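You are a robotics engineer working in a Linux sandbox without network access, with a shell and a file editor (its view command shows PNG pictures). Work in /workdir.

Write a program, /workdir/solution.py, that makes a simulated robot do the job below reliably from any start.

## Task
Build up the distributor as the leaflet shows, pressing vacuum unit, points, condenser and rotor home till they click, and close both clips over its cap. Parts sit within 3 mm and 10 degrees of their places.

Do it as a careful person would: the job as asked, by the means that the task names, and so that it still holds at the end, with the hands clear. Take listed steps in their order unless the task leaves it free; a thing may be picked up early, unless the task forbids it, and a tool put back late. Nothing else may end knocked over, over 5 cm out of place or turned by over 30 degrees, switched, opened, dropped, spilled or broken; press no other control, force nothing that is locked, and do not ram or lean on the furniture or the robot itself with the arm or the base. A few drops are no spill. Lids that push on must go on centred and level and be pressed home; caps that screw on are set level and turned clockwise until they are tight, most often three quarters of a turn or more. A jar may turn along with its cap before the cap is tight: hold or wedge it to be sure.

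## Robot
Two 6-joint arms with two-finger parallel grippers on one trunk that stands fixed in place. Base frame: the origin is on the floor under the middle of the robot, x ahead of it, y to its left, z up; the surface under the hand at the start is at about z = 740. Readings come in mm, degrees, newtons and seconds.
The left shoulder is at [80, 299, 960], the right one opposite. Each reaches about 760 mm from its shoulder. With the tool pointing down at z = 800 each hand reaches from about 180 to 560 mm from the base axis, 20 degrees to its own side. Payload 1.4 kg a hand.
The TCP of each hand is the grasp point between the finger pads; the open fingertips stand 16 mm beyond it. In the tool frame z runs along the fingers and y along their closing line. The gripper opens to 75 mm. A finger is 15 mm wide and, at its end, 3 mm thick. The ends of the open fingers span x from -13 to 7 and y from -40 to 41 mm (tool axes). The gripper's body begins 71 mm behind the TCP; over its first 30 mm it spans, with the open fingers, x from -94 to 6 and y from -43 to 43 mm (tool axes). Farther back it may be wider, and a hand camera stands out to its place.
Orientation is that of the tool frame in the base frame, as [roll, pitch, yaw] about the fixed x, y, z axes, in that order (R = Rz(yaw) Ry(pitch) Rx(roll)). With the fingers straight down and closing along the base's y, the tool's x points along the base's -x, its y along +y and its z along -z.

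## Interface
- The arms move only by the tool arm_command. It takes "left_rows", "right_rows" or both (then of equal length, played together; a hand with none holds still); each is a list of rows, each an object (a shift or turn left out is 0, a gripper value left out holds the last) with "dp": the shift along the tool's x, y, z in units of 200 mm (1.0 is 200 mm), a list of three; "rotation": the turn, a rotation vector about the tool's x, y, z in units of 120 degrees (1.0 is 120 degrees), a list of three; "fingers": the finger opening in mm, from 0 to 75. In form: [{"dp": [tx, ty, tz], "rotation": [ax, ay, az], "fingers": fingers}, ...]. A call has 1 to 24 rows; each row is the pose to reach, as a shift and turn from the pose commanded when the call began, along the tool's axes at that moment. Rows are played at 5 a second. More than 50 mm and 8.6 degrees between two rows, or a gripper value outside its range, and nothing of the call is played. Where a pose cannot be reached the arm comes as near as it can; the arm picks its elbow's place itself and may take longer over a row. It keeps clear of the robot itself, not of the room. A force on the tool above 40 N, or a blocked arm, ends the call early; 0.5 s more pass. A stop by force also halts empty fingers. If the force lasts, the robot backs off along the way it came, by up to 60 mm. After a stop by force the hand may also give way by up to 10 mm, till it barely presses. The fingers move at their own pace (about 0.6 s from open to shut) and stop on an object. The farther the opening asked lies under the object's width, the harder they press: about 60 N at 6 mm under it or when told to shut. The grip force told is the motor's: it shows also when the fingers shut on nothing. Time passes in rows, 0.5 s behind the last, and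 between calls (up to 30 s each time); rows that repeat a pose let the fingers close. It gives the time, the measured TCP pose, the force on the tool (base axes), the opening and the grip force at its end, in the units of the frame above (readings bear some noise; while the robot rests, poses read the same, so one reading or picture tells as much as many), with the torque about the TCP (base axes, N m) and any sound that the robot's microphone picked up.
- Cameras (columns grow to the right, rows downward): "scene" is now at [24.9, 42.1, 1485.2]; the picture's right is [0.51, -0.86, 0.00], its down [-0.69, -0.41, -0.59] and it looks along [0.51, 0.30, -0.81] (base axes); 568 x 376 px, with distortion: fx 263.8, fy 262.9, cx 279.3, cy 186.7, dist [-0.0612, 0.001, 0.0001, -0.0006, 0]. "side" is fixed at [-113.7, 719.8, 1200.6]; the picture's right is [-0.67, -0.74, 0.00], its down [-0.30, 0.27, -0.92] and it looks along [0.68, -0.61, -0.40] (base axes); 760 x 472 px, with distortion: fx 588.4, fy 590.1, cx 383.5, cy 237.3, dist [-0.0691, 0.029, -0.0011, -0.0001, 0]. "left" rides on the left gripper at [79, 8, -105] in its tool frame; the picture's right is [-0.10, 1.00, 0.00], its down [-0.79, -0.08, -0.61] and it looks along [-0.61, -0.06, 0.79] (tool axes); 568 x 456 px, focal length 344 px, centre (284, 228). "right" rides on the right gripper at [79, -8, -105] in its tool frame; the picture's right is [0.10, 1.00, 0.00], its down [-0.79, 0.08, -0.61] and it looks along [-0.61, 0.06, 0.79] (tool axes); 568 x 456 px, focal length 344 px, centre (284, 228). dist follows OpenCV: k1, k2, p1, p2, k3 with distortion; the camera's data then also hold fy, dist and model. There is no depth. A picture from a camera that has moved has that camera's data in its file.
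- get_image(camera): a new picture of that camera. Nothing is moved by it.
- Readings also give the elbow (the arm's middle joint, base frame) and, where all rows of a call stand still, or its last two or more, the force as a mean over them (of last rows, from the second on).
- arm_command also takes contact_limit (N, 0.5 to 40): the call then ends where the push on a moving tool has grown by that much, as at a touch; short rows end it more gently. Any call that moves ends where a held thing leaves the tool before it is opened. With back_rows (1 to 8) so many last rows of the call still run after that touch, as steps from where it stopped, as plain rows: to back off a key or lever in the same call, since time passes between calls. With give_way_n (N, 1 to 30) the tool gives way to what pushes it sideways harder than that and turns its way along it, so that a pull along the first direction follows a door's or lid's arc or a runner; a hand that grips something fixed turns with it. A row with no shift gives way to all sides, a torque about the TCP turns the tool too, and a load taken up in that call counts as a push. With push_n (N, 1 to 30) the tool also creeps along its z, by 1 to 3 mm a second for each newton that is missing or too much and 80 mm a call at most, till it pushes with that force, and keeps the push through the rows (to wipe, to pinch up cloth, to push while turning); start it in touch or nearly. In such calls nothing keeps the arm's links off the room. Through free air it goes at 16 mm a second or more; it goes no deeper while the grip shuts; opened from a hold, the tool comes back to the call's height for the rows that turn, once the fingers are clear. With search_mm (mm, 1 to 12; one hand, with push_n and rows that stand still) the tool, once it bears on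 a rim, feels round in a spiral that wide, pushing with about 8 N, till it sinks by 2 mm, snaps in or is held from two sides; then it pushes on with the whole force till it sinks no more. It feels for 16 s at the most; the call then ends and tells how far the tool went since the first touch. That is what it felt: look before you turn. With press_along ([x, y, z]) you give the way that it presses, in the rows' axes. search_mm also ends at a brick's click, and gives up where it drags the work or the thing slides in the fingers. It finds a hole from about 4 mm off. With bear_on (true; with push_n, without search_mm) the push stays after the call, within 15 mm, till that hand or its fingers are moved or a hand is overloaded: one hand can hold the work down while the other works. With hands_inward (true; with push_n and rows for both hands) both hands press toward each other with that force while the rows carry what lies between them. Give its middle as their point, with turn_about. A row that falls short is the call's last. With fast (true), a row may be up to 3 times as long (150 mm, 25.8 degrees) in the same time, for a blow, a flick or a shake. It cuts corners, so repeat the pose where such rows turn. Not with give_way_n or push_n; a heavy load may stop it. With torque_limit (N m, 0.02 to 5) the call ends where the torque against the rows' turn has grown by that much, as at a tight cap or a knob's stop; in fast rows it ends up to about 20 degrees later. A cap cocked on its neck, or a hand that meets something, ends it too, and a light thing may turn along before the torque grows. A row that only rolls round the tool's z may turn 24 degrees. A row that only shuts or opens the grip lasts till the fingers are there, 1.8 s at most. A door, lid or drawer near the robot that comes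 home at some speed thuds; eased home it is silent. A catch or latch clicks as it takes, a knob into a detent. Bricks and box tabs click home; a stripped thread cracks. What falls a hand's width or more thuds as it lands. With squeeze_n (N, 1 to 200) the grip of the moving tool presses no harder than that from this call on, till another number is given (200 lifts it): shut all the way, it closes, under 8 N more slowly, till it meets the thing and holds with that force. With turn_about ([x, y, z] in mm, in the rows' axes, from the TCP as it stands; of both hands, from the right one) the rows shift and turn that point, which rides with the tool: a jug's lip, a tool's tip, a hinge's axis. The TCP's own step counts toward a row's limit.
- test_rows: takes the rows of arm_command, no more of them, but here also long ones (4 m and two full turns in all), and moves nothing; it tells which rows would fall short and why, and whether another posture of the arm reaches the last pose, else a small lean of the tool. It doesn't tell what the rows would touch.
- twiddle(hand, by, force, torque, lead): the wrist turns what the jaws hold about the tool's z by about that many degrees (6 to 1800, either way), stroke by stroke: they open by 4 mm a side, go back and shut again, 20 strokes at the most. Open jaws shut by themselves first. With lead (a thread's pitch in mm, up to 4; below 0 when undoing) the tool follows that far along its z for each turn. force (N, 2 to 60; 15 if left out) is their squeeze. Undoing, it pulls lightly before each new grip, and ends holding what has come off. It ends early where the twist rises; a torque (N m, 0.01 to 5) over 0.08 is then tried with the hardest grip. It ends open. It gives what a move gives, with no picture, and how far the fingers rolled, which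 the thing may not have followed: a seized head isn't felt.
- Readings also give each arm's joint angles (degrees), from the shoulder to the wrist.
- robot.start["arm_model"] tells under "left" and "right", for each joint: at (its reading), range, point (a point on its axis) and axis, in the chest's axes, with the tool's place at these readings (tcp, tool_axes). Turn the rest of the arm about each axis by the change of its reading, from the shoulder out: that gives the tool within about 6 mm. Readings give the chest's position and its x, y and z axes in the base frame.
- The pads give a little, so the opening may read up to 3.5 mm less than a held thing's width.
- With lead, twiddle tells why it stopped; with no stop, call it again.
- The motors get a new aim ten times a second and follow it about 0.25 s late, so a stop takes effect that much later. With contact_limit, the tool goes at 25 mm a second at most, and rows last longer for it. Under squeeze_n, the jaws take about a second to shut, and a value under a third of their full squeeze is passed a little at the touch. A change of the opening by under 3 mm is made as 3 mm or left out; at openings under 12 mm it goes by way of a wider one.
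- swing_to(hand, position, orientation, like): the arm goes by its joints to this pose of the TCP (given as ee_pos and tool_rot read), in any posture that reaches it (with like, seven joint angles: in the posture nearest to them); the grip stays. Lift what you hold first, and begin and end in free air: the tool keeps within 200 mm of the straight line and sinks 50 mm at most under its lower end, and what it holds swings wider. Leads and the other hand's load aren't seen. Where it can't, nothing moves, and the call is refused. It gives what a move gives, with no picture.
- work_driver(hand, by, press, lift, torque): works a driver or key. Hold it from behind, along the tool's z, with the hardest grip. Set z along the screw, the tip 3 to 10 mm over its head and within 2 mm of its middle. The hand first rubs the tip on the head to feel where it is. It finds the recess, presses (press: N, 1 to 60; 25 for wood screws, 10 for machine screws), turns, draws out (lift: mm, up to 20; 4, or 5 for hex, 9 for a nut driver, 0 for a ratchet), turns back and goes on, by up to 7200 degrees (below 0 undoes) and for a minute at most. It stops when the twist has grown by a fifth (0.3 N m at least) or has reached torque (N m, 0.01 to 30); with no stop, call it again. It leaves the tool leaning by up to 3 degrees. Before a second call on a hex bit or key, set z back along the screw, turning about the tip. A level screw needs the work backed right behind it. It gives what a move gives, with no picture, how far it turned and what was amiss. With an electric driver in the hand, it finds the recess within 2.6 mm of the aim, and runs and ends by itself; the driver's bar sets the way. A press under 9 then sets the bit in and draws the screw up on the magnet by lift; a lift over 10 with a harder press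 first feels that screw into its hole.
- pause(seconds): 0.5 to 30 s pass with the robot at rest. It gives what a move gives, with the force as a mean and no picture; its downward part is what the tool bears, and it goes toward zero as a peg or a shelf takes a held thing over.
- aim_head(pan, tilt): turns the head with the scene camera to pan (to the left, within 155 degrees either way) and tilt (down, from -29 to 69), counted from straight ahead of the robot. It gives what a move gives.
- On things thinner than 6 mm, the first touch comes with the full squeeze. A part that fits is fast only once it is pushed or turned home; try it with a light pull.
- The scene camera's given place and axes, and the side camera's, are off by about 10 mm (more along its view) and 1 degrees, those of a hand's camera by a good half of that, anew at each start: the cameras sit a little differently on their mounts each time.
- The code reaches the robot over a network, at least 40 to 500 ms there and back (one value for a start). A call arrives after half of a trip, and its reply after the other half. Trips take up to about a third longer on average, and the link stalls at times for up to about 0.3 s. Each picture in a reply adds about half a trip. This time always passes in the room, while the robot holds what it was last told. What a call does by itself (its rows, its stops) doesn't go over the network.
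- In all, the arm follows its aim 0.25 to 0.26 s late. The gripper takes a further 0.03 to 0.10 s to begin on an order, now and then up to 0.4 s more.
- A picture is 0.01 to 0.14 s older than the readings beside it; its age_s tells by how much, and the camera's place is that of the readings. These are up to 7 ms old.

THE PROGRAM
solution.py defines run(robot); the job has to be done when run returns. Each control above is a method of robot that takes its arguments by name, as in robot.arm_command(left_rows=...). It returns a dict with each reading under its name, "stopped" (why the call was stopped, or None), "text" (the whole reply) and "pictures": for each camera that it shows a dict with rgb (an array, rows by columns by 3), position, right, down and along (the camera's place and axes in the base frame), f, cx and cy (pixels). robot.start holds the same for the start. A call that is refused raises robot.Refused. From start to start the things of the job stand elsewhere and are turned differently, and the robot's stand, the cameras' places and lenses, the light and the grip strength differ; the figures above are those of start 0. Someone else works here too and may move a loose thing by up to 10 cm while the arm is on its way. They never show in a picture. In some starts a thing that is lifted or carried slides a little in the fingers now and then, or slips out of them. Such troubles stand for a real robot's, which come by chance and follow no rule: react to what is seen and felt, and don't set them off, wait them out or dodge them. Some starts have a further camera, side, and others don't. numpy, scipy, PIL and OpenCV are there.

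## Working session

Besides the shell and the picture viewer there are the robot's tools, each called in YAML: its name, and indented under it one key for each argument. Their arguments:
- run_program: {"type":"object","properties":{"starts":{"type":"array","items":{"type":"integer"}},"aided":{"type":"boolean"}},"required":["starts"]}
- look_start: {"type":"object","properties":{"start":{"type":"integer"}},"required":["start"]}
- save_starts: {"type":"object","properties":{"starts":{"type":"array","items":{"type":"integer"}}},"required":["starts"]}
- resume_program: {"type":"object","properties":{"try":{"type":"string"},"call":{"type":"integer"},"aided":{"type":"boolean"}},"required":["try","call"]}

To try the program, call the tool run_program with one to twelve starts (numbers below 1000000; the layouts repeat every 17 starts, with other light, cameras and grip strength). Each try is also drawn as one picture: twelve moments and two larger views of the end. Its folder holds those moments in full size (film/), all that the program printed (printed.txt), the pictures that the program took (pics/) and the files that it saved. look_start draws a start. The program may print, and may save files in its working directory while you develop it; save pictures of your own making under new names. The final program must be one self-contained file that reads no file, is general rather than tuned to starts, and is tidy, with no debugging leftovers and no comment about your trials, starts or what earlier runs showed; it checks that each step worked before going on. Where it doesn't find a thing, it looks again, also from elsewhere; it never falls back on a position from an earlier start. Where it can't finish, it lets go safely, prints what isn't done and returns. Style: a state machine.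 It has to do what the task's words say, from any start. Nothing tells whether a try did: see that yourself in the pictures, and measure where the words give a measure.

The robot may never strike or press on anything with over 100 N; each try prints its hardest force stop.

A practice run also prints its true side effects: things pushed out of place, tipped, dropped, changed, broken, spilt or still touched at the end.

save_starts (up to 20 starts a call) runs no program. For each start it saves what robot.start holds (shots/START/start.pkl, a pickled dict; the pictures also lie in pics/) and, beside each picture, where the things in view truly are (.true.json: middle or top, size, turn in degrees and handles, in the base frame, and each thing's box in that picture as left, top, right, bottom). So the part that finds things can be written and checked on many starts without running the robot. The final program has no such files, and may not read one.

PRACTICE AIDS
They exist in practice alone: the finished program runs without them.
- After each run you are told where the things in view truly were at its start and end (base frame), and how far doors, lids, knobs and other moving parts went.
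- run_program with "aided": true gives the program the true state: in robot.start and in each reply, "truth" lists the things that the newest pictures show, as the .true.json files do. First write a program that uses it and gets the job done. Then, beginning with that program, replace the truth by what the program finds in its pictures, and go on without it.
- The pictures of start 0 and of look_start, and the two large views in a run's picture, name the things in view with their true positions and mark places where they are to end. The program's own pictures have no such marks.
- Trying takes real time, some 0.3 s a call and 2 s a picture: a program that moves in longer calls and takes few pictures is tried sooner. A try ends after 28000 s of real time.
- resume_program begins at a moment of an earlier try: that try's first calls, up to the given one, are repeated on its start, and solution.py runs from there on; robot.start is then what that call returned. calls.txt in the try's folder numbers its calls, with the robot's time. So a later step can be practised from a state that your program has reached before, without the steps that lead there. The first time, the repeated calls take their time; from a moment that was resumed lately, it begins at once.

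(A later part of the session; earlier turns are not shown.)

```bash
cd /workdir; cat src/f_plan.py src/g_crew.py
```

```text
# ----------------------------------------------------------------------------------------------
# Planning: room for the hand, routes, viewpoints, grasps and the seats of the parts
# ----------------------------------------------------------------------------------------------

HAND_CORNERS = np.array([[x, side * thick, z] for z, far, thick in zip(FINGER_Z, FINGER_FAR, FINGER_THICK)
                         for x in (far, FINGER_NEAR) for side in (-1, 1)])
CAMERA_MIDDLE, CAMERA_RADIUS = np.array([84, 0, -112]), 25
CAMERA_CORNERS = np.array([[x, y, z] for x, z in ((92, -103), (105, -116)) for y in (-25, 25)])
STAND_FRONT, STAND_TOP = 161, 856


def box_gap(points, low, high):
    return np.linalg.norm(np.maximum(np.maximum(low - points, points - high), 0), axis=1)


def hand_gap(points, opening):
    """The least distance from the hand to points in the tool's axes."""
    x, y, z = points.T
    beside = np.abs(y) - opening / 2
    finger = np.array([np.maximum(0.74 * (np.interp(z, FINGER_Z, FINGER_FAR) - x), x - FINGER_NEAR),
                       np.maximum(-beside, beside - np.interp(z, FINGER_Z, FINGER_THICK)), np.maximum(z - 16, -71 - z)])
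    finger = np.linalg.norm(np.maximum(finger, 0), axis=0) + np.minimum(finger.max(axis=0), 0)
    body = box_gap(points, (-94, -50, -105), (12, 50, -66))
    motor = box_gap(points, (-44, 0, -170), (-44, 0, -105)) - 38
    camera = box_gap(points, (0, -8, CAMERA_MIDDLE[2]), CAMERA_MIDDLE + (0, 8, 0)) - CAMERA_RADIUS
    return float(min(finger.min(), body.min(), motor.min(), camera.min()))


def hand_corners(opening):
    return HAND_CORNERS + np.sign(HAND_CORNERS * [0, 1, 0]) * opening / 2


def bench_gap(tool, opening):
    """The height of the hand's lowest point over the bench."""
    lowest = min((hand_corners(opening) @ tool[2, :3]).min(), CAMERA_MIDDLE @ tool[2, :3] - CAMERA_RADIUS)
    return lowest + tool[2, 3] - TABLE


def stand_gap(arm, joints, opening):
    """The room between the hand and the robot's own stand, as the robot reckons it."""
    x, _, z = carry(link_frames(arm.side, joints)[6], np.vstack([hand_corners(opening), CAMERA_CORNERS])).T
    return np.maximum(x - STAND_FRONT, z - STAND_TOP).min()


def things_gap(things, tool, opening, enough=30):
    """The least distance from the hand to some things; more than enough is not told apart."""
    gap, back = enough, inv(tool)
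    for thing in things:
        if hand_gap(carry(back, thing.middle)[None], opening) < thing.kind.mesh.radius + gap:
            gap = min(gap, hand_gap(carry(back @ thing.frame, thing.kind.cloud), opening))
    return gap


def points_gap(things, points, enough):
    gap = enough
    for thing in things:
        local = carry(inv(thing.frame), points)
        local = local[box_gap(local, thing.kind.mesh.low, thing.kind.mesh.high) < gap]
        if len(local):
            gap = min(gap, thing.kind.tree.query(local, distance_upper_bound=gap)[0].min())
    return gap


def arm_gap(things, arm, joints, opening, floor=0):
    """The room that the arm and its load have at these joint angles."""
    frames = arm.true_frames(joints)
    tool, forearm = frames[6], np.linspace(frames[2, :3, 3], frames[3, :3, 3], 6)
    gap = min(bench_gap(tool, opening) - floor, things_gap(things, tool, opening), stand_gap(arm, joints, opening) - 4,
              points_gap(things, np.vstack([forearm, frames[4, :3, 3]]), 80) - 50)
    if arm.load:
        mesh = arm.load.kind.mesh
        points = carry(tool @ arm.load.frame, mesh.cloud(mesh.radius / 5))
        gap = min(gap, points[:, 2].min() - TABLE - floor, points_gap(things, points, 30))
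    return gap


def raised(arm, tool, height):
    """Joint angles that hold the tool so much higher, drawn in as far as the arm's reach demands."""
    inward = unit((arm.foot - tool[:3, 3]) * [1, 1, 0])
    for drawn in np.arange(0, 2.01, 0.125) * height:
        joints = arm.joints_for(shift(*(height * UP + drawn * inward)) @ tool)
        if joint_room(joints) > 1:
            return joints
    return None


def route(things, arm, goal, floor=0):
    """Joint angles that lead clear of everything to the goal: up, across and down."""
    start, opening = arm.joints, arm.opening
    ends = [(joints, arm.tool_at(joints), arm_gap(things, arm, joints, opening, floor)) for joints in (start, goal)]

    def clear(a, b):
        way = step_between(arm.tool_at(a), arm.tool_at(b))
        for joints in np.linspace(a, b, math.ceil(max(norm(way[:3]) / 15, np.abs(b - a).max() / 5)) + 1)[1:]:
            place = arm.tool_at(joints)[:3, 3]
            needed = min(24, *(min(gap - 2, 5) + 0.15 * max(norm((place - tool[:3, 3]) * [1, 1, 0.3]) - 12, 0)
                               for _, tool, gap in ends))
            if arm_gap(things, arm, joints, opening, floor) < needed:
                return False
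        return True

    cruise = 160 if norm((ends[0][1] - ends[1][1])[:2, 3]) > 60 else 0
    for level in TABLE + np.concatenate([np.arange(cruise, 361, 40), np.arange(cruise - 40, -1, -40)]):
        corners = [joints if tool[2, 3] > level else raised(arm, tool, level - tool[2, 3]) for joints, tool, _ in ends]
        if all(corner is not None for corner in corners):
            path = [start, *corners, goal]
            if clear(*corners) and clear(*path[:2]) and clear(*path[2:]):
                return path[1:]
    return None


def viewpoints(things, arm, point, distance, floor=0):
    """Joint angles from which the arm's camera shows a point clear of the fingers, the best first."""
    found, outward = [], heading(point - arm.foot)
    for turn, tilt in itertools.product(range(-100, 101, 25), (-15, 0, 15, 30, 42)):
        rot = rz(outward + turn) @ ry(-tilt) @ DOWN
        eye = point - distance * rot @ [-sin(19), 0, cos(19)]
        joints = arm.joints_for(pose(rot, eye - rot @ arm.mount[:3, 3]))
        if joint_room(joints) > 4 and arm_gap(things, arm, joints, arm.opening, floor) > 20:
            hidden = points_gap([t for t in things if norm(t.middle - point) > t.kind.mesh.radius],
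                                np.linspace(point, eye, 25)[2:], 15) < 15
            found.append((abs(turn) / 100 + abs(tilt - 5) / 30 + 3 * hidden, joints))
    return sorted(found, key=lambda entry: entry[0])


class Grasp:
    """A way to hold a part: the tool's pose in the part's axes. A firm one will do for seating it."""

    def __init__(self, tool, middle, width, play, cost=0.0, firm=True):
        self.tool, self.middle, self.width, self.play, self.cost, self.firm = tool, middle, width, play, cost, firm
        self.opening = width + 2 * play

    def skewed(self, frame):
        """Rougher grasps of the part at a frame, turned about the vertical and leaning sideways."""
        for turn, lean in itertools.product((0, -20, 20), (0, -11, 11, -21, 21)):
            if turn or lean:
                level = np.cross(frame[2, :3], self.tool[:3, 1])
                rot = rotmat(frame[2, :3] * turn) @ rotmat(unit(level) * lean)
                tool = pose(rot, self.middle) @ shift(*-self.middle) @ self.tool
                yield Grasp(tool, self.middle, self.width, self.play + 1, self.cost + abs(turn) / 15 + abs(lean) / 8, False)


def grasps(kind, middle, width, turns, tilts, depths, play=6, cost=0.0, firm=True, axes=LEVEL):
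    """Grasps that come down on a point, closing along y turned about z and tilted about that line."""
    found = []
    for turn, tilt, depth in itertools.product(turns, tilts, depths):
        tool = pose(axes @ rz(turn) @ ry(tilt) @ DOWN, middle) @ shift(-2, 0, -depth)
        if hand_gap(carry(inv(tool), kind.cloud), width + 2 * play) > 0.9:
            found.append(Grasp(tool, np.array(middle, float), width, play, cost + 0.15 * (depth - depths[0]), firm))
    return found


ROUND, HALVES, QUARTERS = range(0, 360, 15), (0, 180), (90, 270)
ALL_TILTS, SOME_TILTS = range(-180, 180, 9), (0, -10, 10, -20, 20, -30, 30, -40, 40, -48, 48)
GRASPS = {
    VACUUM: grasps(VACUUM, (-36.8, 0, 0), 45.6, HALVES, range(-72, 73, 6), (4,), play=8),
    PLATE: grasps(PLATE, (0, 0, 13), 23.2, ROUND, SOME_TILTS, (9, 11, 13), play=4),
    POINTS: grasps(POINTS, (0, 0, 9.5), 28, QUARTERS, ALL_TILTS, (12.5, 14))
    + grasps(POINTS, (-8.5, 0, 9.5), 13.6, HALVES, ALL_TILTS, (11, 13), cost=1, firm=False)
    + grasps(POINTS, (-8.5, 0, 8.4), 17, HALVES, ALL_TILTS, (11, 13, 14.5), cost=1, firm=False, axes=rx(90)),
    CONDENSER: grasps(CONDENSER, (0, 0, 10), 24, QUARTERS, ALL_TILTS, (12, 13))
    + grasps(CONDENSER, (0, 0, 8.8), 16.4, HALVES, SOME_TILTS, (11, 13), cost=1, firm=False),
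    SHAFT: grasps(SHAFT, (0, 0, 88), 11.6, ROUND, range(-60, 61, 10), (7, 10), play=4)
    + grasps(SHAFT, (0, 0, 45), 11.8, ROUND, (85, 100, 115, 130, -85, -100, -115, -130), (10,), cost=1, firm=False)
    + grasps(SHAFT, (0, 0, 88), 11.6, ROUND, (70, -70, 80, -80), (10,), play=4, cost=1, firm=False),
    WEIGHT: sum((grasps(WEIGHT, (22 * cos(a), 22 * sin(a), 5.5), 15.3, (a + 90, a + 270), SOME_TILTS, (12, 13.5), 5,
                        abs(a - 40) / 40, 15 < a < 75) for a in (10, 25, 40, 55, 70, 82)), []),
    ROTOR: grasps(ROTOR, (0, 0, 9.5), 24, ROUND, SOME_TILTS, (9, 12)),
    CAP: grasps(CAP, (0, 0, 89), 17.2, ROUND, SOME_TILTS, (3, 8), play=5),
}


class Seat:
    """Where a part belongs on its base and from which way it comes.

    Three distances from there tell where it meets the mouth, where it is surely inside, and
    where it is let go. A part that is turned in stands in its bore already."""

    def __init__(self, kind, base, frames, mouth, inside, let_go=0.0, way=-UP, clicks=False, turned_in=False):
        self.kind, self.base, self.frames, self.way = kind, base, frames, np.array(way, float)
        self.mouth, self.inside, self.let_go, self.clicks, self.turned_in = mouth, inside, let_go, clicks, turned_in


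def turns_at(place, turns):
    return [pose(rz(turn), place) for turn in turns]


SEATS = [
    Seat(VACUUM, HOUSING, [shift(-30.8, 0, 54)], 12.7, 8.5, way=(1, 0, 0), clicks=True),
    Seat(PLATE, HOUSING, [shift(0, 0, 74)], 10, 4),
    Seat(POINTS, PLATE, [shift(0, 25.5, 4)], 4.4, 2.9, clicks=True),
    Seat(CONDENSER, PLATE, turns_at((0, -25.5, 4), HALVES), 4.4, 2.9, clicks=True),
    Seat(SHAFT, HOUSING, turns_at((0, 0, 39.3), ROUND), 52.7, 43),
    Seat(SHAFT, HOUSING, turns_at((0, 0, 33), HALVES), 6.3, 3, turned_in=True),
    Seat(WEIGHT, SHAFT, turns_at((0, 0, 72), (90,)), 11.3, 8, let_go=5),
    Seat(WEIGHT, SHAFT, turns_at((0, 0, 72), (270,)), 11.3, 8, let_go=5),
    Seat(ROTOR, SHAFT, turns_at((0, 0, 84.3), (270,)), 9.7, 5, clicks=True),
    Seat(CAP, HOUSING, turns_at((0, 0, 78), HALVES), 6, 3),
]


class Move:
    """A part's way from where it lies: the arm, the grasp, and its seat or a stop on the bench."""

    def __init__(self, cost, arm, grasp, goal, final):
        self.cost, self.arm, self.grasp, self.goal, self.final = cost, arm, grasp, goal, final


def cheapest(costs, count):
    return dict(sorted(costs.items(), key=lambda item: item[1])[:count])


class Planner:
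    """Finds a grasp that serves both where a part lies and at its seat, or else a stop between."""

    def __init__(self, arms, others, part, seat, base):
        self.others, self.part, self.seat, self.base = others, part, seat, base
        self.way = base[:3, :3] @ seat.way
        self.choices = list(itertools.product(arms, GRASPS[part.kind]))

    @staticmethod
    def awkwardness(arm, tool, opening, rise):
        """The cost of a tool pose for an arm that must get there from a rise away."""
        joints = arm.joints_for(tool)
        if joint_room(joints) < 2.5 or joint_room(arm.joints_for(shift(*rise) @ tool)) < 0.5:
            return math.inf
        if tool[0, 3] < 350 and stand_gap(arm, joints, opening) < 12:
            return math.inf
        return ((angle_between(tool[:3, 2], -UP) / 35) ** 2 + max(0, 1 - joint_room(joints) / 15) * 2
                + max(0, 60 - joints[2]) / 25)

    def reachable(self, frame, choices, low=0.8):
        """The cost of those pairs of an arm and a grasp that get at the part over an empty bench."""
        costs = {}
        for arm, grasp in choices:
            tool = frame @ grasp.tool
            if tool[2, 2] < -0.6 and abs(tool[2, 1]) < 0.4 and bench_gap(tool, grasp.opening) > low:
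                lean = abs(tool[2, 1])
                cost = self.awkwardness(arm, tool, grasp.opening, 10 * UP) + grasp.cost + 5 * lean
                if cost < math.inf and (lean < 0.2 or not grasp.firm):
                    costs[arm, grasp] = cost
        return costs

    def room(self, tool, opening, rise):
        return min(things_gap(self.others, shift(*(share * rise)) @ tool, opening, 10) for share in (0, 0.4, 1))

    def level_choices(self, up):
        """The pairs of an arm and a grasp that come from above and close level, given the part's upward way."""
        return [(arm, grasp) for arm, grasp in self.choices
                if abs(up @ grasp.tool[:3, 1]) < 0.2 and up @ grasp.tool[:3, 2] < -0.6]

    def picks(self):
        """The cost of each way to pick the part up, with rough ways only where there is no good one."""
        def roomy(choices):
            costs = {}
            for (arm, grasp), cost in cheapest(self.reachable(frame, choices), 400).items():
                room = self.room(frame @ grasp.tool, grasp.opening, 40 * UP)
                if room > 2:
                    costs[arm, grasp] = cost + (10 - room) / 3
            return costs

        frame = self.part.frame
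        level = self.level_choices(frame[2, :3])
        costs = roomy(level)
        if min(costs.values(), default=math.inf) > 5:
            costs.update(roomy((arm, rough) for arm, grasp in level for rough in grasp.skewed(frame)))
        return costs

    def blindness(self, arm, tool, goal):
        """The cost of a poor view of the seat from the camera."""
        camera = shift(*(-self.way * self.seat.mouth)) @ tool @ arm.mount
        mouth = goal[:3, 3] - self.way * self.seat.mouth
        _, down, along = carry(inv(camera), mouth)
        steep = angle_between(mouth - camera[:3, 3], -UP)
        return max(0, -down / along - 0.35) * 25 + max(0, steep - 60) / 10 + max(0, 18 - steep) / 4

    def seatings(self, choices, enough=12, least_room=0.3):
        """The cheapest moves by which these pairs of an arm and a grasp seat the part."""
        options, rise = [], -self.way * (self.seat.mouth + 12)
        for ((arm, grasp), before), frame in itertools.product(choices.items(), self.seat.frames):
            goal = self.base @ frame
            tool = shift(*(-self.way * self.seat.let_go)) @ goal @ grasp.tool
            if grasp.firm and tool[2, 2] < -0.6 and bench_gap(tool, grasp.opening) > 4:
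                cost = before + self.awkwardness(arm, tool, grasp.opening, rise)
                if cost < math.inf:
                    options.append((Move(cost + self.blindness(arm, tool, goal), arm, grasp, goal, True), tool))
        moves = {}
        for move, tool in sorted(options, key=lambda option: option[0].cost):
            if len(moves) < enough and (move.arm, move.grasp) not in moves:
                room = self.room(tool, move.grasp.width + 2, rise)
                if room > least_room:
                    move.cost += max(0, 4 - room) / 2
                    moves[move.arm, move.grasp] = move
        return moves

    def ways_down(self):
        """The turns in which the part may be let go on the bench, each with the one that it comes to rest in."""
        kind = self.part.kind
        now = kind.lying_near(self.part.frame)[:3, :3]
        if kind is SHAFT:
            now = ry(65) @ rz(heading((-now[2, 0], now[2, 1])))
        yield now, now
        for rest in (rest[:3, :3] for rest in kind.rests if kind in (POINTS, CONDENSER, ROTOR)):
            if abs(rest[2] @ now[2]) < 0.5:
                yield rest @ rotmat(unit(np.cross(now[2], rest[2])) * 24), rest

    def relay(self, picks, spots):
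        """The move to the stop on the bench from which the seat is best reached, or None."""
        picks, best, resting = cheapest(picks, 50), None, self.part.kind.resting
        for held, rest in self.ways_down():
            seatings = self.seatings({choice: 0 for choice in self.level_choices(rest[2])}, 60)
            for spot, turn in itertools.product(spots, range(0, 360, 30)):
                goal = pose(rz(turn), spot) @ resting(held)
                puts = {choice: cost + picks[choice] for choice, cost in self.reachable(goal, picks, -1).items()}
                if puts:
                    onward = self.reachable(pose(rz(turn), spot) @ resting(rest), seatings)
                    onward = sorted(cost + seatings[choice].cost for choice, cost in onward.items())
                    onward = np.mean(onward[:4]) if len(onward) > 1 else 20 - 5 * rest[2, 2] + abs(spot[1]) / 100
                    for (arm, grasp), cost in cheapest(puts, 3).items():
                        if ((best is None or cost + onward < best.cost)
                                and self.room(goal @ grasp.tool, grasp.opening, 40 * UP) > 9):
                            best = Move(cost + onward, arm, grasp, goal, False)
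        return best

    def plan(self, picks, spots):
        """The best move for these ways to hold the part, or None."""
        move = min(self.seatings(picks).values(), key=lambda move: move.cost, default=None)
        if move is None or move.cost > 7:
            relay = self.relay(picks, spots)
            if relay and (move is None or relay.cost + 4 < move.cost):
                return relay
        return move
# ----------------------------------------------------------------------------------------------
# Moving about and looking
# ----------------------------------------------------------------------------------------------

LOOSE = [CAP, PLATE, SHAFT, VACUUM, ROTOR, BLOCK, POINTS, WEIGHT, WEIGHT, CONDENSER]


def clip_frame(housing, side, angle):
    return housing @ pose(rz(90 - 90 * side)) @ pose(rx(-angle), CLIP_PIVOT)


class Crew:
    """The two arms, of which one works while the other is parked, and what they know of the bench."""

    def __init__(self, robot):
        self.link = Link(robot)
        self.arms = [Arm(self.link, name) for name in ("left", "right")]
        self.world = World(self.arms)
        self.floor, self.working, self.visited = 130, None, []
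        self.wood = np.zeros(GRID.shape[:2])

    @property
    def housing(self):
        return self.world.find(HOUSING)[0]

    @staticmethod
    def parking(arm):
        return nominal_joints(arm.side, pose(DOWN, (200, 420 * arm.side, 980)))

    def park(self):
        if self.working:
            self.travel(self.working, self.parking(self.working))
            self.working = None

    def travel(self, arm, goal, opening=None):
        """Takes an arm to joint angles on a route clear of everything known."""
        if self.working is not arm:
            self.park()
        self.working = arm
        path = goal is not None and route(self.world.things, arm, goal, self.floor)
        if not path:
            raise Setback(f"the {arm.name} arm finds no route")
        arm.tweak = np.eye(4)
        if not arm.aim_known:
            arm.go(path[:1])
            arm.swing(path[0])
        arm.go(path)
        if opening is not None and abs(arm.opening - opening) > 2:
            arm.set_fingers(opening)

    def look(self, arm):
        view = View(arm, self.link.picture(arm.name))
        if arm.load is None and len(self.world.mounts[arm]) < 5:
            self.world.measure_mount(view)
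        return view

    def look_at(self, point, distance, arms=None, worth=None):
        """Looks at a point from a good place that has not been used for it before."""
        options = []
        for arm in arms or self.arms:
            for cost, joints in viewpoints(self.world.things, arm, point, distance, self.floor):
                repeats = sum(other is arm and np.abs(joints - seen).max() < 12 for other, seen in self.visited[-12:])
                cost += 2 * repeats + 0.5 * (arm is not self.working) + norm(point - arm.foot) / 200
                options.append((cost - (worth(arm, joints) if worth else 0), arm, joints))
        for _, arm, joints in sorted(options, key=lambda option: option[0])[:6]:
            if arm is not self.working or route(self.world.things, arm, joints, self.floor):
                self.travel(arm, joints)
                self.visited.append((arm, joints))
                return self.look(arm)
        return None

    def sweep(self, interest, limit):
        """Yields views of the bench that go where the interest is greatest and use it up."""
        interest = interest.astype(np.float32)
        for _ in range(limit):
            smooth = cv2.GaussianBlur(interest, (0, 0), 40 / GRID_PACE)
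            point = GRID[np.unravel_index(smooth.argmax(), smooth.shape)]
            interest *= 1 - 0.6 * (np.linalg.norm(GRID - point, axis=2) < 70)
            view = self.look_at(point, 350) or self.look_at(point, 430)
            if view:
                yield view
                interest *= 1 - 0.8 * self.note_bench(view)

    def note_bench(self, view):
        """Notes where a view shows bare bench, and returns all of the grid that it shows well."""
        self.world.cover(view)
        pixels, free = view.shows(GRID)
        self.wood += free * view.picture.evidence(pixels, BENCH)
        return cv2.erode(free.astype(np.uint8), np.ones((13, 13), np.uint8))

    def bench(self):
        """The part of the grid that belongs to the job: round the housing and not under the leaflet."""
        x, y, _ = np.moveaxis(carry(inv(self.housing.frame), GRID), -1, 0)
        behind, beside, _ = np.moveaxis(carry(inv(self.world.find(LEAFLET)[0].frame), GRID), -1, 0)
        return (np.abs(x) < 250) & (np.abs(y) < 470) & ((behind < 0) | (np.abs(beside) > 210))

    def spot(self, view, kinds, region, anyhow=False):
        """Adds the things of these kinds that a view shows in a region to the map."""
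        for kind in kinds:
            self.world.cover(view)
            rests = kind.rests if anyhow or kind is SHAFT else kind.rests[:2 if kind is POINTS else 1]
            fits = [self.world.identify(view, kind, point, rests) for point in self.world.spots(view, kind, region)]
            fits = [fit for fit in fits if fit and fit.convincing]
            if fits:
                self.world.add(view, kind, max(fits, key=lambda fit: fit.score))

    def missing(self, kinds):
        return [kind for index, kind in enumerate(kinds) if kinds[:index].count(kind) >= len(self.world.find(kind))]

    def find_housing(self):
        ahead = (GRID[..., 0] > 320) & (np.linalg.norm(GRID[..., :2], axis=2) < 680)
        for view in self.sweep(ahead * np.exp(-(GRID[..., 1] / 400) ** 2) * (GRID[..., 0] < 560), 16):
            self.spot(view, [HOUSING], ahead)
            if self.world.find(HOUSING):
                return view
        raise Setback("the housing was not found")

    def calibrate(self, arm):
        """Looks at the housing from the places that tell most about an arm's errors."""
        def worth(_, joints):
            slopes = self.world.slopes_to(arm, joints, self.housing) / VIEW_NOISE[:, None]
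            return 0.5 * np.linalg.slogdet(np.eye(6) + slopes @ self.world.covariance @ slopes.T)[1]

        views = []
        for _ in range(7):
            view = (self.look_at(self.housing.middle, 250, [arm], worth)
                    or self.look_at(self.housing.middle, 400, [arm], worth))
            if view and self.world.track(view, self.housing):
                views.append(view)
            if view is None or len(views) == 4:
                break
        return views

    def survey(self):
        """Finds the housing, learns the arms' errors by it, and finds the leaflet and the parts."""
        for arm in sorted(self.arms, key=lambda arm: -arm.side * arm.tool[1, 3]):
            arm.swing(self.parking(arm))
        views = [self.find_housing()]
        self.world.things.append(Thing(LEAFLET, self.housing.frame @ shift(110, 0, 0)))
        for arm in sorted(self.arms, key=lambda arm: arm is not self.working):
            views += self.calibrate(arm)
        self.housing.anchor(np.eye(6) * 0.02 ** 2)
        self.world.things += [Thing(CLIP, clip_frame(self.housing.frame, side, CLIP_OPEN)) for side in (1, -1)]
        self.world.place_leaflet(views)
        interest = self.bench().astype(float)
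        for view in views:
            self.spot(view, self.missing(LOOSE), self.bench())
            interest *= 1 - 0.8 * self.note_bench(view)
        for count, view in enumerate(self.sweep(interest, 20)):
            views.append(view)
            self.study(view, self.missing(LOOSE), self.bench(), anyhow=count > 9)
            if not self.missing(LOOSE):
                break
        self.world.place_leaflet(views)
        self.floor = 0

    def study(self, view, kinds, region, anyhow):
        """Measures the large things that a view shows and looks for those that are missing."""
        for kind in (HOUSING, CAP, PLATE):
            for thing in self.world.find(kind):
                self.world.track(view, thing)
        self.spot(view, kinds, region, anyhow)
```

```bash
cd /workdir; cat src/a_geom.py src/b_models.py
```

```text
import collections
import itertools
import math
import time

import cv2
import numpy as np
from scipy.spatial import cKDTree
from scipy.spatial.transform import Rotation

# ----------------------------------------------------------------------------------------------
# Poses: 4 x 4 matrices, millimetres and degrees
# ----------------------------------------------------------------------------------------------

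UP = np.array([0.0, 0.0, 1.0])
DOWN = np.diag([-1.0, 1.0, -1.0])
DEG = math.pi / 180
TABLE = 740.0


def sin(angle):
    return math.sin(angle * DEG)


def cos(angle):
    return math.cos(angle * DEG)


def rx(a):
    return np.array([[1, 0, 0], [0, cos(a), -sin(a)], [0, sin(a), cos(a)]])


def ry(a):
    return np.array([[cos(a), 0, sin(a)], [0, 1, 0], [-sin(a), 0, cos(a)]])


def rz(a):
    return np.array([[cos(a), -sin(a), 0], [sin(a), cos(a), 0], [0, 0, 1]])


def pose(rot=None, at=(0, 0, 0)):
    result = np.eye(4)
    if rot is not None:
        result[:3, :3] = rot
    result[:3, 3] = at
    return result


def shift(x, y, z):
    return pose(at=(x, y, z))


def inv(frame):
    return pose(frame[:3, :3].T, -frame[:3, :3].T @ frame[:3, 3])


def carry(frame, points):
    return np.asarray(points, float) @ frame[:3, :3].T + frame[:3, 3]


def norm(vector):
    return float(np.linalg.norm(vector))


def unit(vector):
    return np.asarray(vector, float) / max(norm(vector), 1e-12)


def rotvec(rot):
    return cv2.Rodrigues(np.ascontiguousarray(rot[:3, :3]))[0].ravel() / DEG


def rotmat(vector):
    return cv2.Rodrigues(np.asarray(vector, float) * DEG)[0]


def step_pose(step):
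    """The pose of six numbers: a shift and a rotation vector."""
    return pose(rotmat(step[3:]), step[:3])


def step_between(start, end):
    """The six numbers that lead from one pose to another, in the axes of the first."""
    delta = inv(start) @ end
    return np.concatenate([delta[:3, 3], rotvec(delta)])


def adjoint(frame):
    """Turns a step in the axes of a frame into the same step in the axes that the frame is given in."""
    rot = frame[:3, :3]
    return np.block([[rot, np.cross(frame[:3, 3], rot.T).T * DEG], [np.zeros((3, 3)), rot]])


def blend(start, end, share):
    return start @ step_pose(step_between(start, end) * share)


def heading(vector):
    return math.atan2(vector[1], vector[0]) / DEG


def angle_between(a, b):
    return math.acos(np.clip(unit(a) @ unit(b), -1, 1)) / DEG


def wrap(angle, period=360):
    return (angle + period / 2) % period - period / 2


# ----------------------------------------------------------------------------------------------
# Meshes
# ----------------------------------------------------------------------------------------------


class Mesh:
    """Triangles with a material each, and the edges that they share."""

    def __init__(self, *solids):
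        starts = np.cumsum([0] + [len(s[0]) for s in solids])
        self.points = np.vstack([s[0] for s in solids])
        faces = np.vstack([s[1] + start for s, start in zip(solids, starts)])
        material = np.concatenate([s[2] for s in solids])
        corners = self.points[faces]
        normals = np.cross(corners[:, 1] - corners[:, 0], corners[:, 2] - corners[:, 0])
        area = np.linalg.norm(normals, axis=1) / 2
        real = area > 1e-6
        self.faces, self.material, self.area = faces[real], material[real], area[real]
        self.normals = normals[real] / (2 * self.area[:, None])
        sharing = {}
        for index, face in enumerate(self.faces.tolist()):
            for a, b in zip(face, face[1:] + face[:1]):
                sharing.setdefault((min(a, b), max(a, b)), []).append(index)
        table = np.array([[*edge, *both] for edge, both in sharing.items() if len(both) == 2])
        bend = np.sum(self.normals[table[:, 2]] * self.normals[table[:, 3]], axis=1)
        sharp = (bend < cos(28)) | (self.material[table[:, 2]] != self.material[table[:, 3]])
        useful = sharp | (bend < 0.99999)
        self.edges, self.edge_faces, self.sharp = table[useful, :2], table[useful, 2:], sharp[useful]
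        self.low, self.high = self.points.min(axis=0), self.points.max(axis=0)
        self.middle = (self.low + self.high) / 2
        self.radius = float(np.linalg.norm(self.points - self.middle, axis=1).max())
        self.clouds = {}

    def cloud(self, pace):
        """Points all over the surface, about so far apart."""
        if pace not in self.clouds:
            random = np.random.default_rng(0)
            count = int(8 * self.area.sum() / pace ** 2)
            corners = self.points[self.faces[random.choice(len(self.area), count, p=self.area / self.area.sum())]]
            points = np.vstack([self.points, np.einsum("nk,nkj->nj", random.dirichlet([1, 1, 1], count), corners)])
            self.clouds[pace] = points[np.unique(np.floor(points / pace), axis=0, return_index=True)[1]]
        return self.clouds[pace]


def loft(rings, material, caps=True):
    """A skin over rings of points, each counter-clockwise as seen from the next."""
    count = len(rings[0])
    materials = material if isinstance(material, list) else [material] * (len(rings) - 1)
    here = np.arange(count)
    beside = (here + 1) % count
    faces, kinds = [], []
    for level, kind in enumerate(materials):
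        a, b = here + level * count, beside + level * count
        faces += [np.stack([a, b, b + count], 1), np.stack([a, b + count, a + count], 1)]
        kinds += [kind] * (2 * count)
    if caps:
        fan = np.stack([np.zeros(count - 2, int), here[1:-1], here[2:]], 1)
        faces += [fan[:, ::-1], fan + (len(rings) - 1) * count]
        kinds += [materials[0]] * (count - 2) + [materials[-1]] * (count - 2)
    return np.vstack(rings).astype(float), np.vstack(faces), np.array(kinds)


def lathe(profile, material, sides=20, caps=True):
    """A solid of revolution about z from (radius, height) pairs."""
    turn = np.arange(sides) * 2 * math.pi / sides
    return loft([np.stack([r * np.cos(turn), r * np.sin(turn), np.full(sides, z)], 1)
                 for r, z in profile], material, caps)


def rectangle(x0, x1, y0, y1, z):
    return np.array([[x0, y0, z], [x1, y0, z], [x1, y1, z], [x0, y1, z]], float)


def box(x0, x1, y0, y1, z0, z1, material):
    return loft([rectangle(x0, x1, y0, y1, z0), rectangle(x0, x1, y0, y1, z1)], material)


def placed(solid, rot=None, at=(0, 0, 0)):
    return carry(pose(rot, at), solid[0]), solid[1], solid[2]


def flatted(solid, low=-np.inf, high=np.inf):
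    """The solid with flats cut at two values of x."""
    points = solid[0].copy()
    points[:, 0] = np.clip(points[:, 0], low, high)
    return points, solid[1], solid[2]


def both_ways(*solids):
    """The solids and their copies after half a turn about z."""
    return [placed(solid, rz(turn)) for turn in (0, 180) for solid in solids]
# ----------------------------------------------------------------------------------------------
# The things of the job. The housing's origin is on the bench under its bowl; its vacuum socket
# opens toward -x and its clips stand at +y and -y.
# ----------------------------------------------------------------------------------------------

BENCH, ALLOY, BLUE, STEEL, DARK, BRASS, RED, ORANGE, MAROON, BLACK, BEECH, PAPER = range(12)

CLIP_PIVOT = (0, 56.2, 66)
CLIP_OPEN = 75
FINGER_Z = np.array([-71, -62, -50, -35, -20, -8, 2, 10, 16])
FINGER_FAR = np.array([-94, -92, -64.6, -48.8, -35.8, -24.9, -15.3, -8.2, -2.8])
FINGER_NEAR = 7.8
FINGER_THICK = np.array([24, 24, 22.4, 16.7, 10.5, 7.2, 5, 3.8, 2.2])


def housing_solids():
    flat = np.radians(np.linspace(-35.7, 35.7, 9))
    bowl = [(14, 58), (14, 68), (46.1, 68), (46.1, 84), (43, 84), (41.6, 82.6), (41.6, 74), (7.8, 74),
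            (6.2, 72.4), (6.2, 44)]
    socket = [(10.8, 20), (10.8, 43.5), (6.2, 43.5), (6.1, 43.4), (6.1, 29.5)]
    return [box(-48, 48, -62, 62, 0, 7.6, BLUE), box(-21, 21, -23.4, 23.4, 7.6, 33, BLUE),
            lathe(bowl, [ALLOY] * 8 + [BLACK], 48), placed(lathe(socket, [ALLOY] * 3 + [BLACK]), ry(-90), (0, 0, 54)),
            loft([np.stack([41.6 * np.cos(flat), 41.6 * np.sin(flat), 0 * flat + z], 1) for z in (74, 81.4)], ALLOY),
            *both_ways(box(45.75, 49.7, -10.9, 10.9, 70, 82.4, ALLOY), box(7, 9, 44, 60, 60.4, 69.2, ALLOY),
                       box(-9, -7, 44, 60, 60.4, 69.2, ALLOY),
                       *[placed(lathe([(4.9, 7.6), (4.9, 8.6)], STEEL, 14), at=(35.6, y, 0)) for y in (-50.2, 50.2)])]


def clip_solids():
    return [box(-5.9, 5.9, -0.7, 0.7, 0, 34.6, STEEL), box(-5.9, 5.9, -6.4, 0, 32.4, 34.6, STEEL),
            placed(box(-5.9, 5.9, -0.7, 0.7, 0, 13, STEEL), rx(-40), (0, 0, 36))]


def vacuum_solids():
    profile = [(2.1, -62.6), (3.7, -57), (3, -57), (3, -49.6), (16.5, -48), (21.9, -43.8), (21.9, -38.4),
               (22.6, -38.4), (22.6, -35.3), (21.9, -35.3), (21.9, -29.3), (18.3, -26.4), (9.9, -24.9),
               (9.9, -12.7), (5.9, -12.7), (5.9, 0)]
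    return [placed(lathe(profile, [BRASS] * 14 + [STEEL], 28), ry(90))]


def plate_solids():
    def pocket(y, a, b):
        return loft([rectangle(-a - wall, a + wall, y - b - wall, y + b + wall, z)
                     for wall, z in ((1.1, 4), (1.1, 8.4), (0, 7.3), (0, 4))], STEEL, caps=False)

    return [flatted(lathe([(7.5, 0), (41, 0), (41, 4), (7.5, 4)], STEEL, 48, caps=False), high=33),
            lathe([(11.6, 4), (11.6, 18), (7.5, 18), (6.3, 16.5), (6.3, 0)], BRASS, 24, caps=False),
            pocket(25.5, 14.75, 7.75), pocket(-25.5, 12.7, 8.65),
            *[placed(lathe([(3, 4), (3, 5.1)], STEEL, 12), at=(x, 0, 0)) for x in (-32.1, 25.1)]]


def points_solids():
    def rod(radius, length, turn, at, material):
        return placed(lathe([(radius, 0), (radius, length)], material, 10), rz(turn) @ ry(90), at)

    return [box(-14, 14, -7, 7, 0, 3.2, STEEL), box(-13.9, -3.2, -6.7, 6.7, 3.2, 16.7, RED),
            box(11.1, 14, -6.9, 6.9, 3.2, 16.8, STEEL), box(-3.2, 11.1, 4, 6.9, 3.2, 15, STEEL),
            placed(lathe([(2.3, 16.7), (2.3, 17)], BRASS, 12), at=(-8.5, 0, 0)), rod(1.8, 4, 0, (7.1, 0, 13), STEEL),
            rod(1.4, 7, -5, (-3.2, -3, 13), ORANGE), rod(1.4, 5, 40, (3.3, -3.5, 13), ORANGE)]


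def condenser_solids():
    half = [(4.7, 12), (4.7, 11), (7.1, 11), (7.9, 10.2), (7.9, 3.85), (8.1, 3.85)]
    can = lathe([(r, -z) for r, z in half] + half[::-1], [BLACK] + [STEEL] * 3 + [BLUE] * 3 + [STEEL] * 3 + [BLACK])
    return [box(-12, 12, -8, 8, 0, 1.7, STEEL), placed(can, ry(90), (0, 0, 8.8)),
            box(-3.9, 3.9, -8.2, 8.2, 1.7, 7.5, STEEL)]


def shaft_solids():
    stem = [(5.9, 6.3), (5.9, 59), (9.75, 59), (9.75, 69), (35, 69), (35, 72), (12.6, 72), (12.6, 76.9),
            (5.8, 76.9), (5.8, 84.3), (4.6, 84.3), (4.6, 92.5), (3.2, 94)]
    return [flatted(lathe([(5.9, 0), (5.9, 6.3)], STEEL), -2.05, 2.05),
            lathe(stem, [STEEL] * 3 + [DARK] * 3 + [STEEL] * 6, 32),
            *both_ways(placed(lathe([(2.2, 72), (2.2, 81.7), (0.7, 83.3)], STEEL, 10), at=(0, 22, 0)),
                       placed(lathe([(1.65, 72), (1.65, 77)], STEEL, 8), at=(31.3, -10.7, 0)))]


def weight_solids():
    def section(inner, outer):
        return np.array([[*inner, 0], [*inner, 8.5], [*outer, 8.5], [*outer, 0]])

    nose = [section((22 - 7.65 * cos(a), -7.65 * sin(a)), (22 + 7.65 * cos(a), -7.65 * sin(a))) for a in (80, 60, 40, 20)]
    body = [section((14.3 * cos(a), 14.3 * sin(a)), (29.6 * cos(a), 29.6 * sin(a))) for a in np.linspace(0, 95, 13)]
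    return [loft(nose + body, DARK), placed(lathe([(2.7, -0.05), (2.7, 8.55)], BLACK, 12), at=(22, 0, 0))]


def rotor_solids():
    return [lathe([(12, 0), (12, 16.7)], ORANGE, 28), box(0, 27.6, -6.7, 6.7, 9.9, 16.7, ORANGE),
            box(-3.3, 30.5, -3.4, 3.4, 16.7, 17.9, BRASS)]


def cap_solids():
    def tower(radius, low, top):
        return lathe([(radius, low), (radius, top), (3.2, top), (3.2, top - 8)], [MAROON, MAROON, BLACK], 16)

    wall = [(50.5, 0), (50.5, 6.2), (47.6, 10.7), (44.2, 64.5), (39, 67.7), (22, 70), (8, 72)]
    return [lathe(wall, MAROON, 48), tower(8.6, 70, 99.7), *both_ways(box(-7.8, 7.8, 44, 53, 13.3, 21, MAROON)),
            *[placed(tower(6, 64.5, 81.6), at=rz(60 * k) @ [33, 0, 0]) for k in range(6)]]


def block_solids():
    return [box(-22, 22, -22, 22, 0, 40, BEECH), lathe([(7, 35), (7, 40.05)], BLACK, 16)]


def leaflet_solids():
    return [placed(box(0, 2, -210, 210, 0, 297, PAPER), ry(27))]


def hand_mesh(opening):
    inner = opening / 2 + np.array([2, 2, 1.5, 1, 0.5, 0, 0, 0, 0])
    back = opening / 2 + np.array([2, 2, 3, 2.3, 1.5, 0.7, 0, 0, 0])
    edge = [8, 8, 8, 7, 6, 5, 4, 3, 1.5]
    rings = [np.array([[FINGER_FAR[k], back[k], z], [6.4, inner[k], z], [FINGER_NEAR, inner[k] + FINGER_THICK[k], z],
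                       [FINGER_FAR[k], back[k] + edge[k], z]]) for k, z in enumerate(FINGER_Z)]
    return Mesh(loft(rings, BLACK), loft([ring[::-1] * [1, -1, 1] for ring in rings], BLACK),
                box(-94, 8, -70, 70, -90, -64, BLACK))


class Kind:
    """A kind of thing: its shape and the ways in which it can lie on the bench."""

    def __init__(self, name, solids, key, weight=0.0, rests=(np.eye(3),), period=360, lookalike=360, axis=None):
        self.name, self.mesh, self.key, self.weight = name, Mesh(*solids), key, weight
        self.period, self.lookalike, self.axis = period, lookalike, axis
        self.rests = [self.resting(rot) for rot in rests]
        self.cloud = self.mesh.cloud(1.2 + self.mesh.radius / 32)
        self.tree = cKDTree(self.cloud)

    def resting(self, rot):
        """The pose with this turn that has the thing's middle over the origin and its foot at z = 0."""
        x, y, _ = rot @ self.mesh.middle
        return pose(rot, (-x, -y, -(self.mesh.points @ rot[2]).min()))

    def lying_near(self, frame):
        """The pose of rest on the bench that is nearest to a frame."""
        rot = frame[:3, :3]
        if self.axis is None:
            up = max((rot @ rest[2, :3] for rest in self.rests), key=lambda up: up[2])
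            rot = rotmat(unit(np.cross(up, UP)) * angle_between(up, UP)) @ rot
        elif self is VACUUM:
            rot = rz(heading(rot[:, 0])) @ ry(angle_between(rot[:, 0], UP) - 90)
        return shift(*carry(frame, self.mesh.middle)[:2], TABLE) @ self.resting(rot)


LEVEL = np.eye(3)
HOUSING = Kind("housing", housing_solids(), BLUE)
CLIP = Kind("clip", clip_solids(), STEEL)
LEAFLET = Kind("leaflet", leaflet_solids(), PAPER)
BLOCK = Kind("block", block_solids(), BEECH, period=90)
VACUUM = Kind("vacuum unit", vacuum_solids(), BRASS, 0.6, (LEVEL, ry(28), ry(-46)), axis=(1, 0, 0))
PLATE = Kind("plate", plate_solids(), STEEL, 1.8, lookalike=20)
POINTS = Kind("points", points_solids(), RED, 0.2, (rx(90), rx(-90), LEVEL, rx(180), ry(90), ry(-90)))
CONDENSER = Kind("condenser", condenser_solids(), STEEL, 0.2, (LEVEL, rx(90)), period=180)
SHAFT = Kind("shaft", shaft_solids(), DARK, 1.8, (ry(65), LEVEL, ry(20), ry(40), ry(145)), period=180, lookalike=30,
             axis=(0, 0, 1))
WEIGHT = Kind("weight", weight_solids(), DARK, 0.4, (LEVEL, rx(180)))
ROTOR = Kind("rotor", rotor_solids(), ORANGE, 0.15, (LEVEL, rx(180), rx(90), rx(-90)))
CAP = Kind("cap", cap_solids(), MAROON, 1.5, period=180, lookalike=20)
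```

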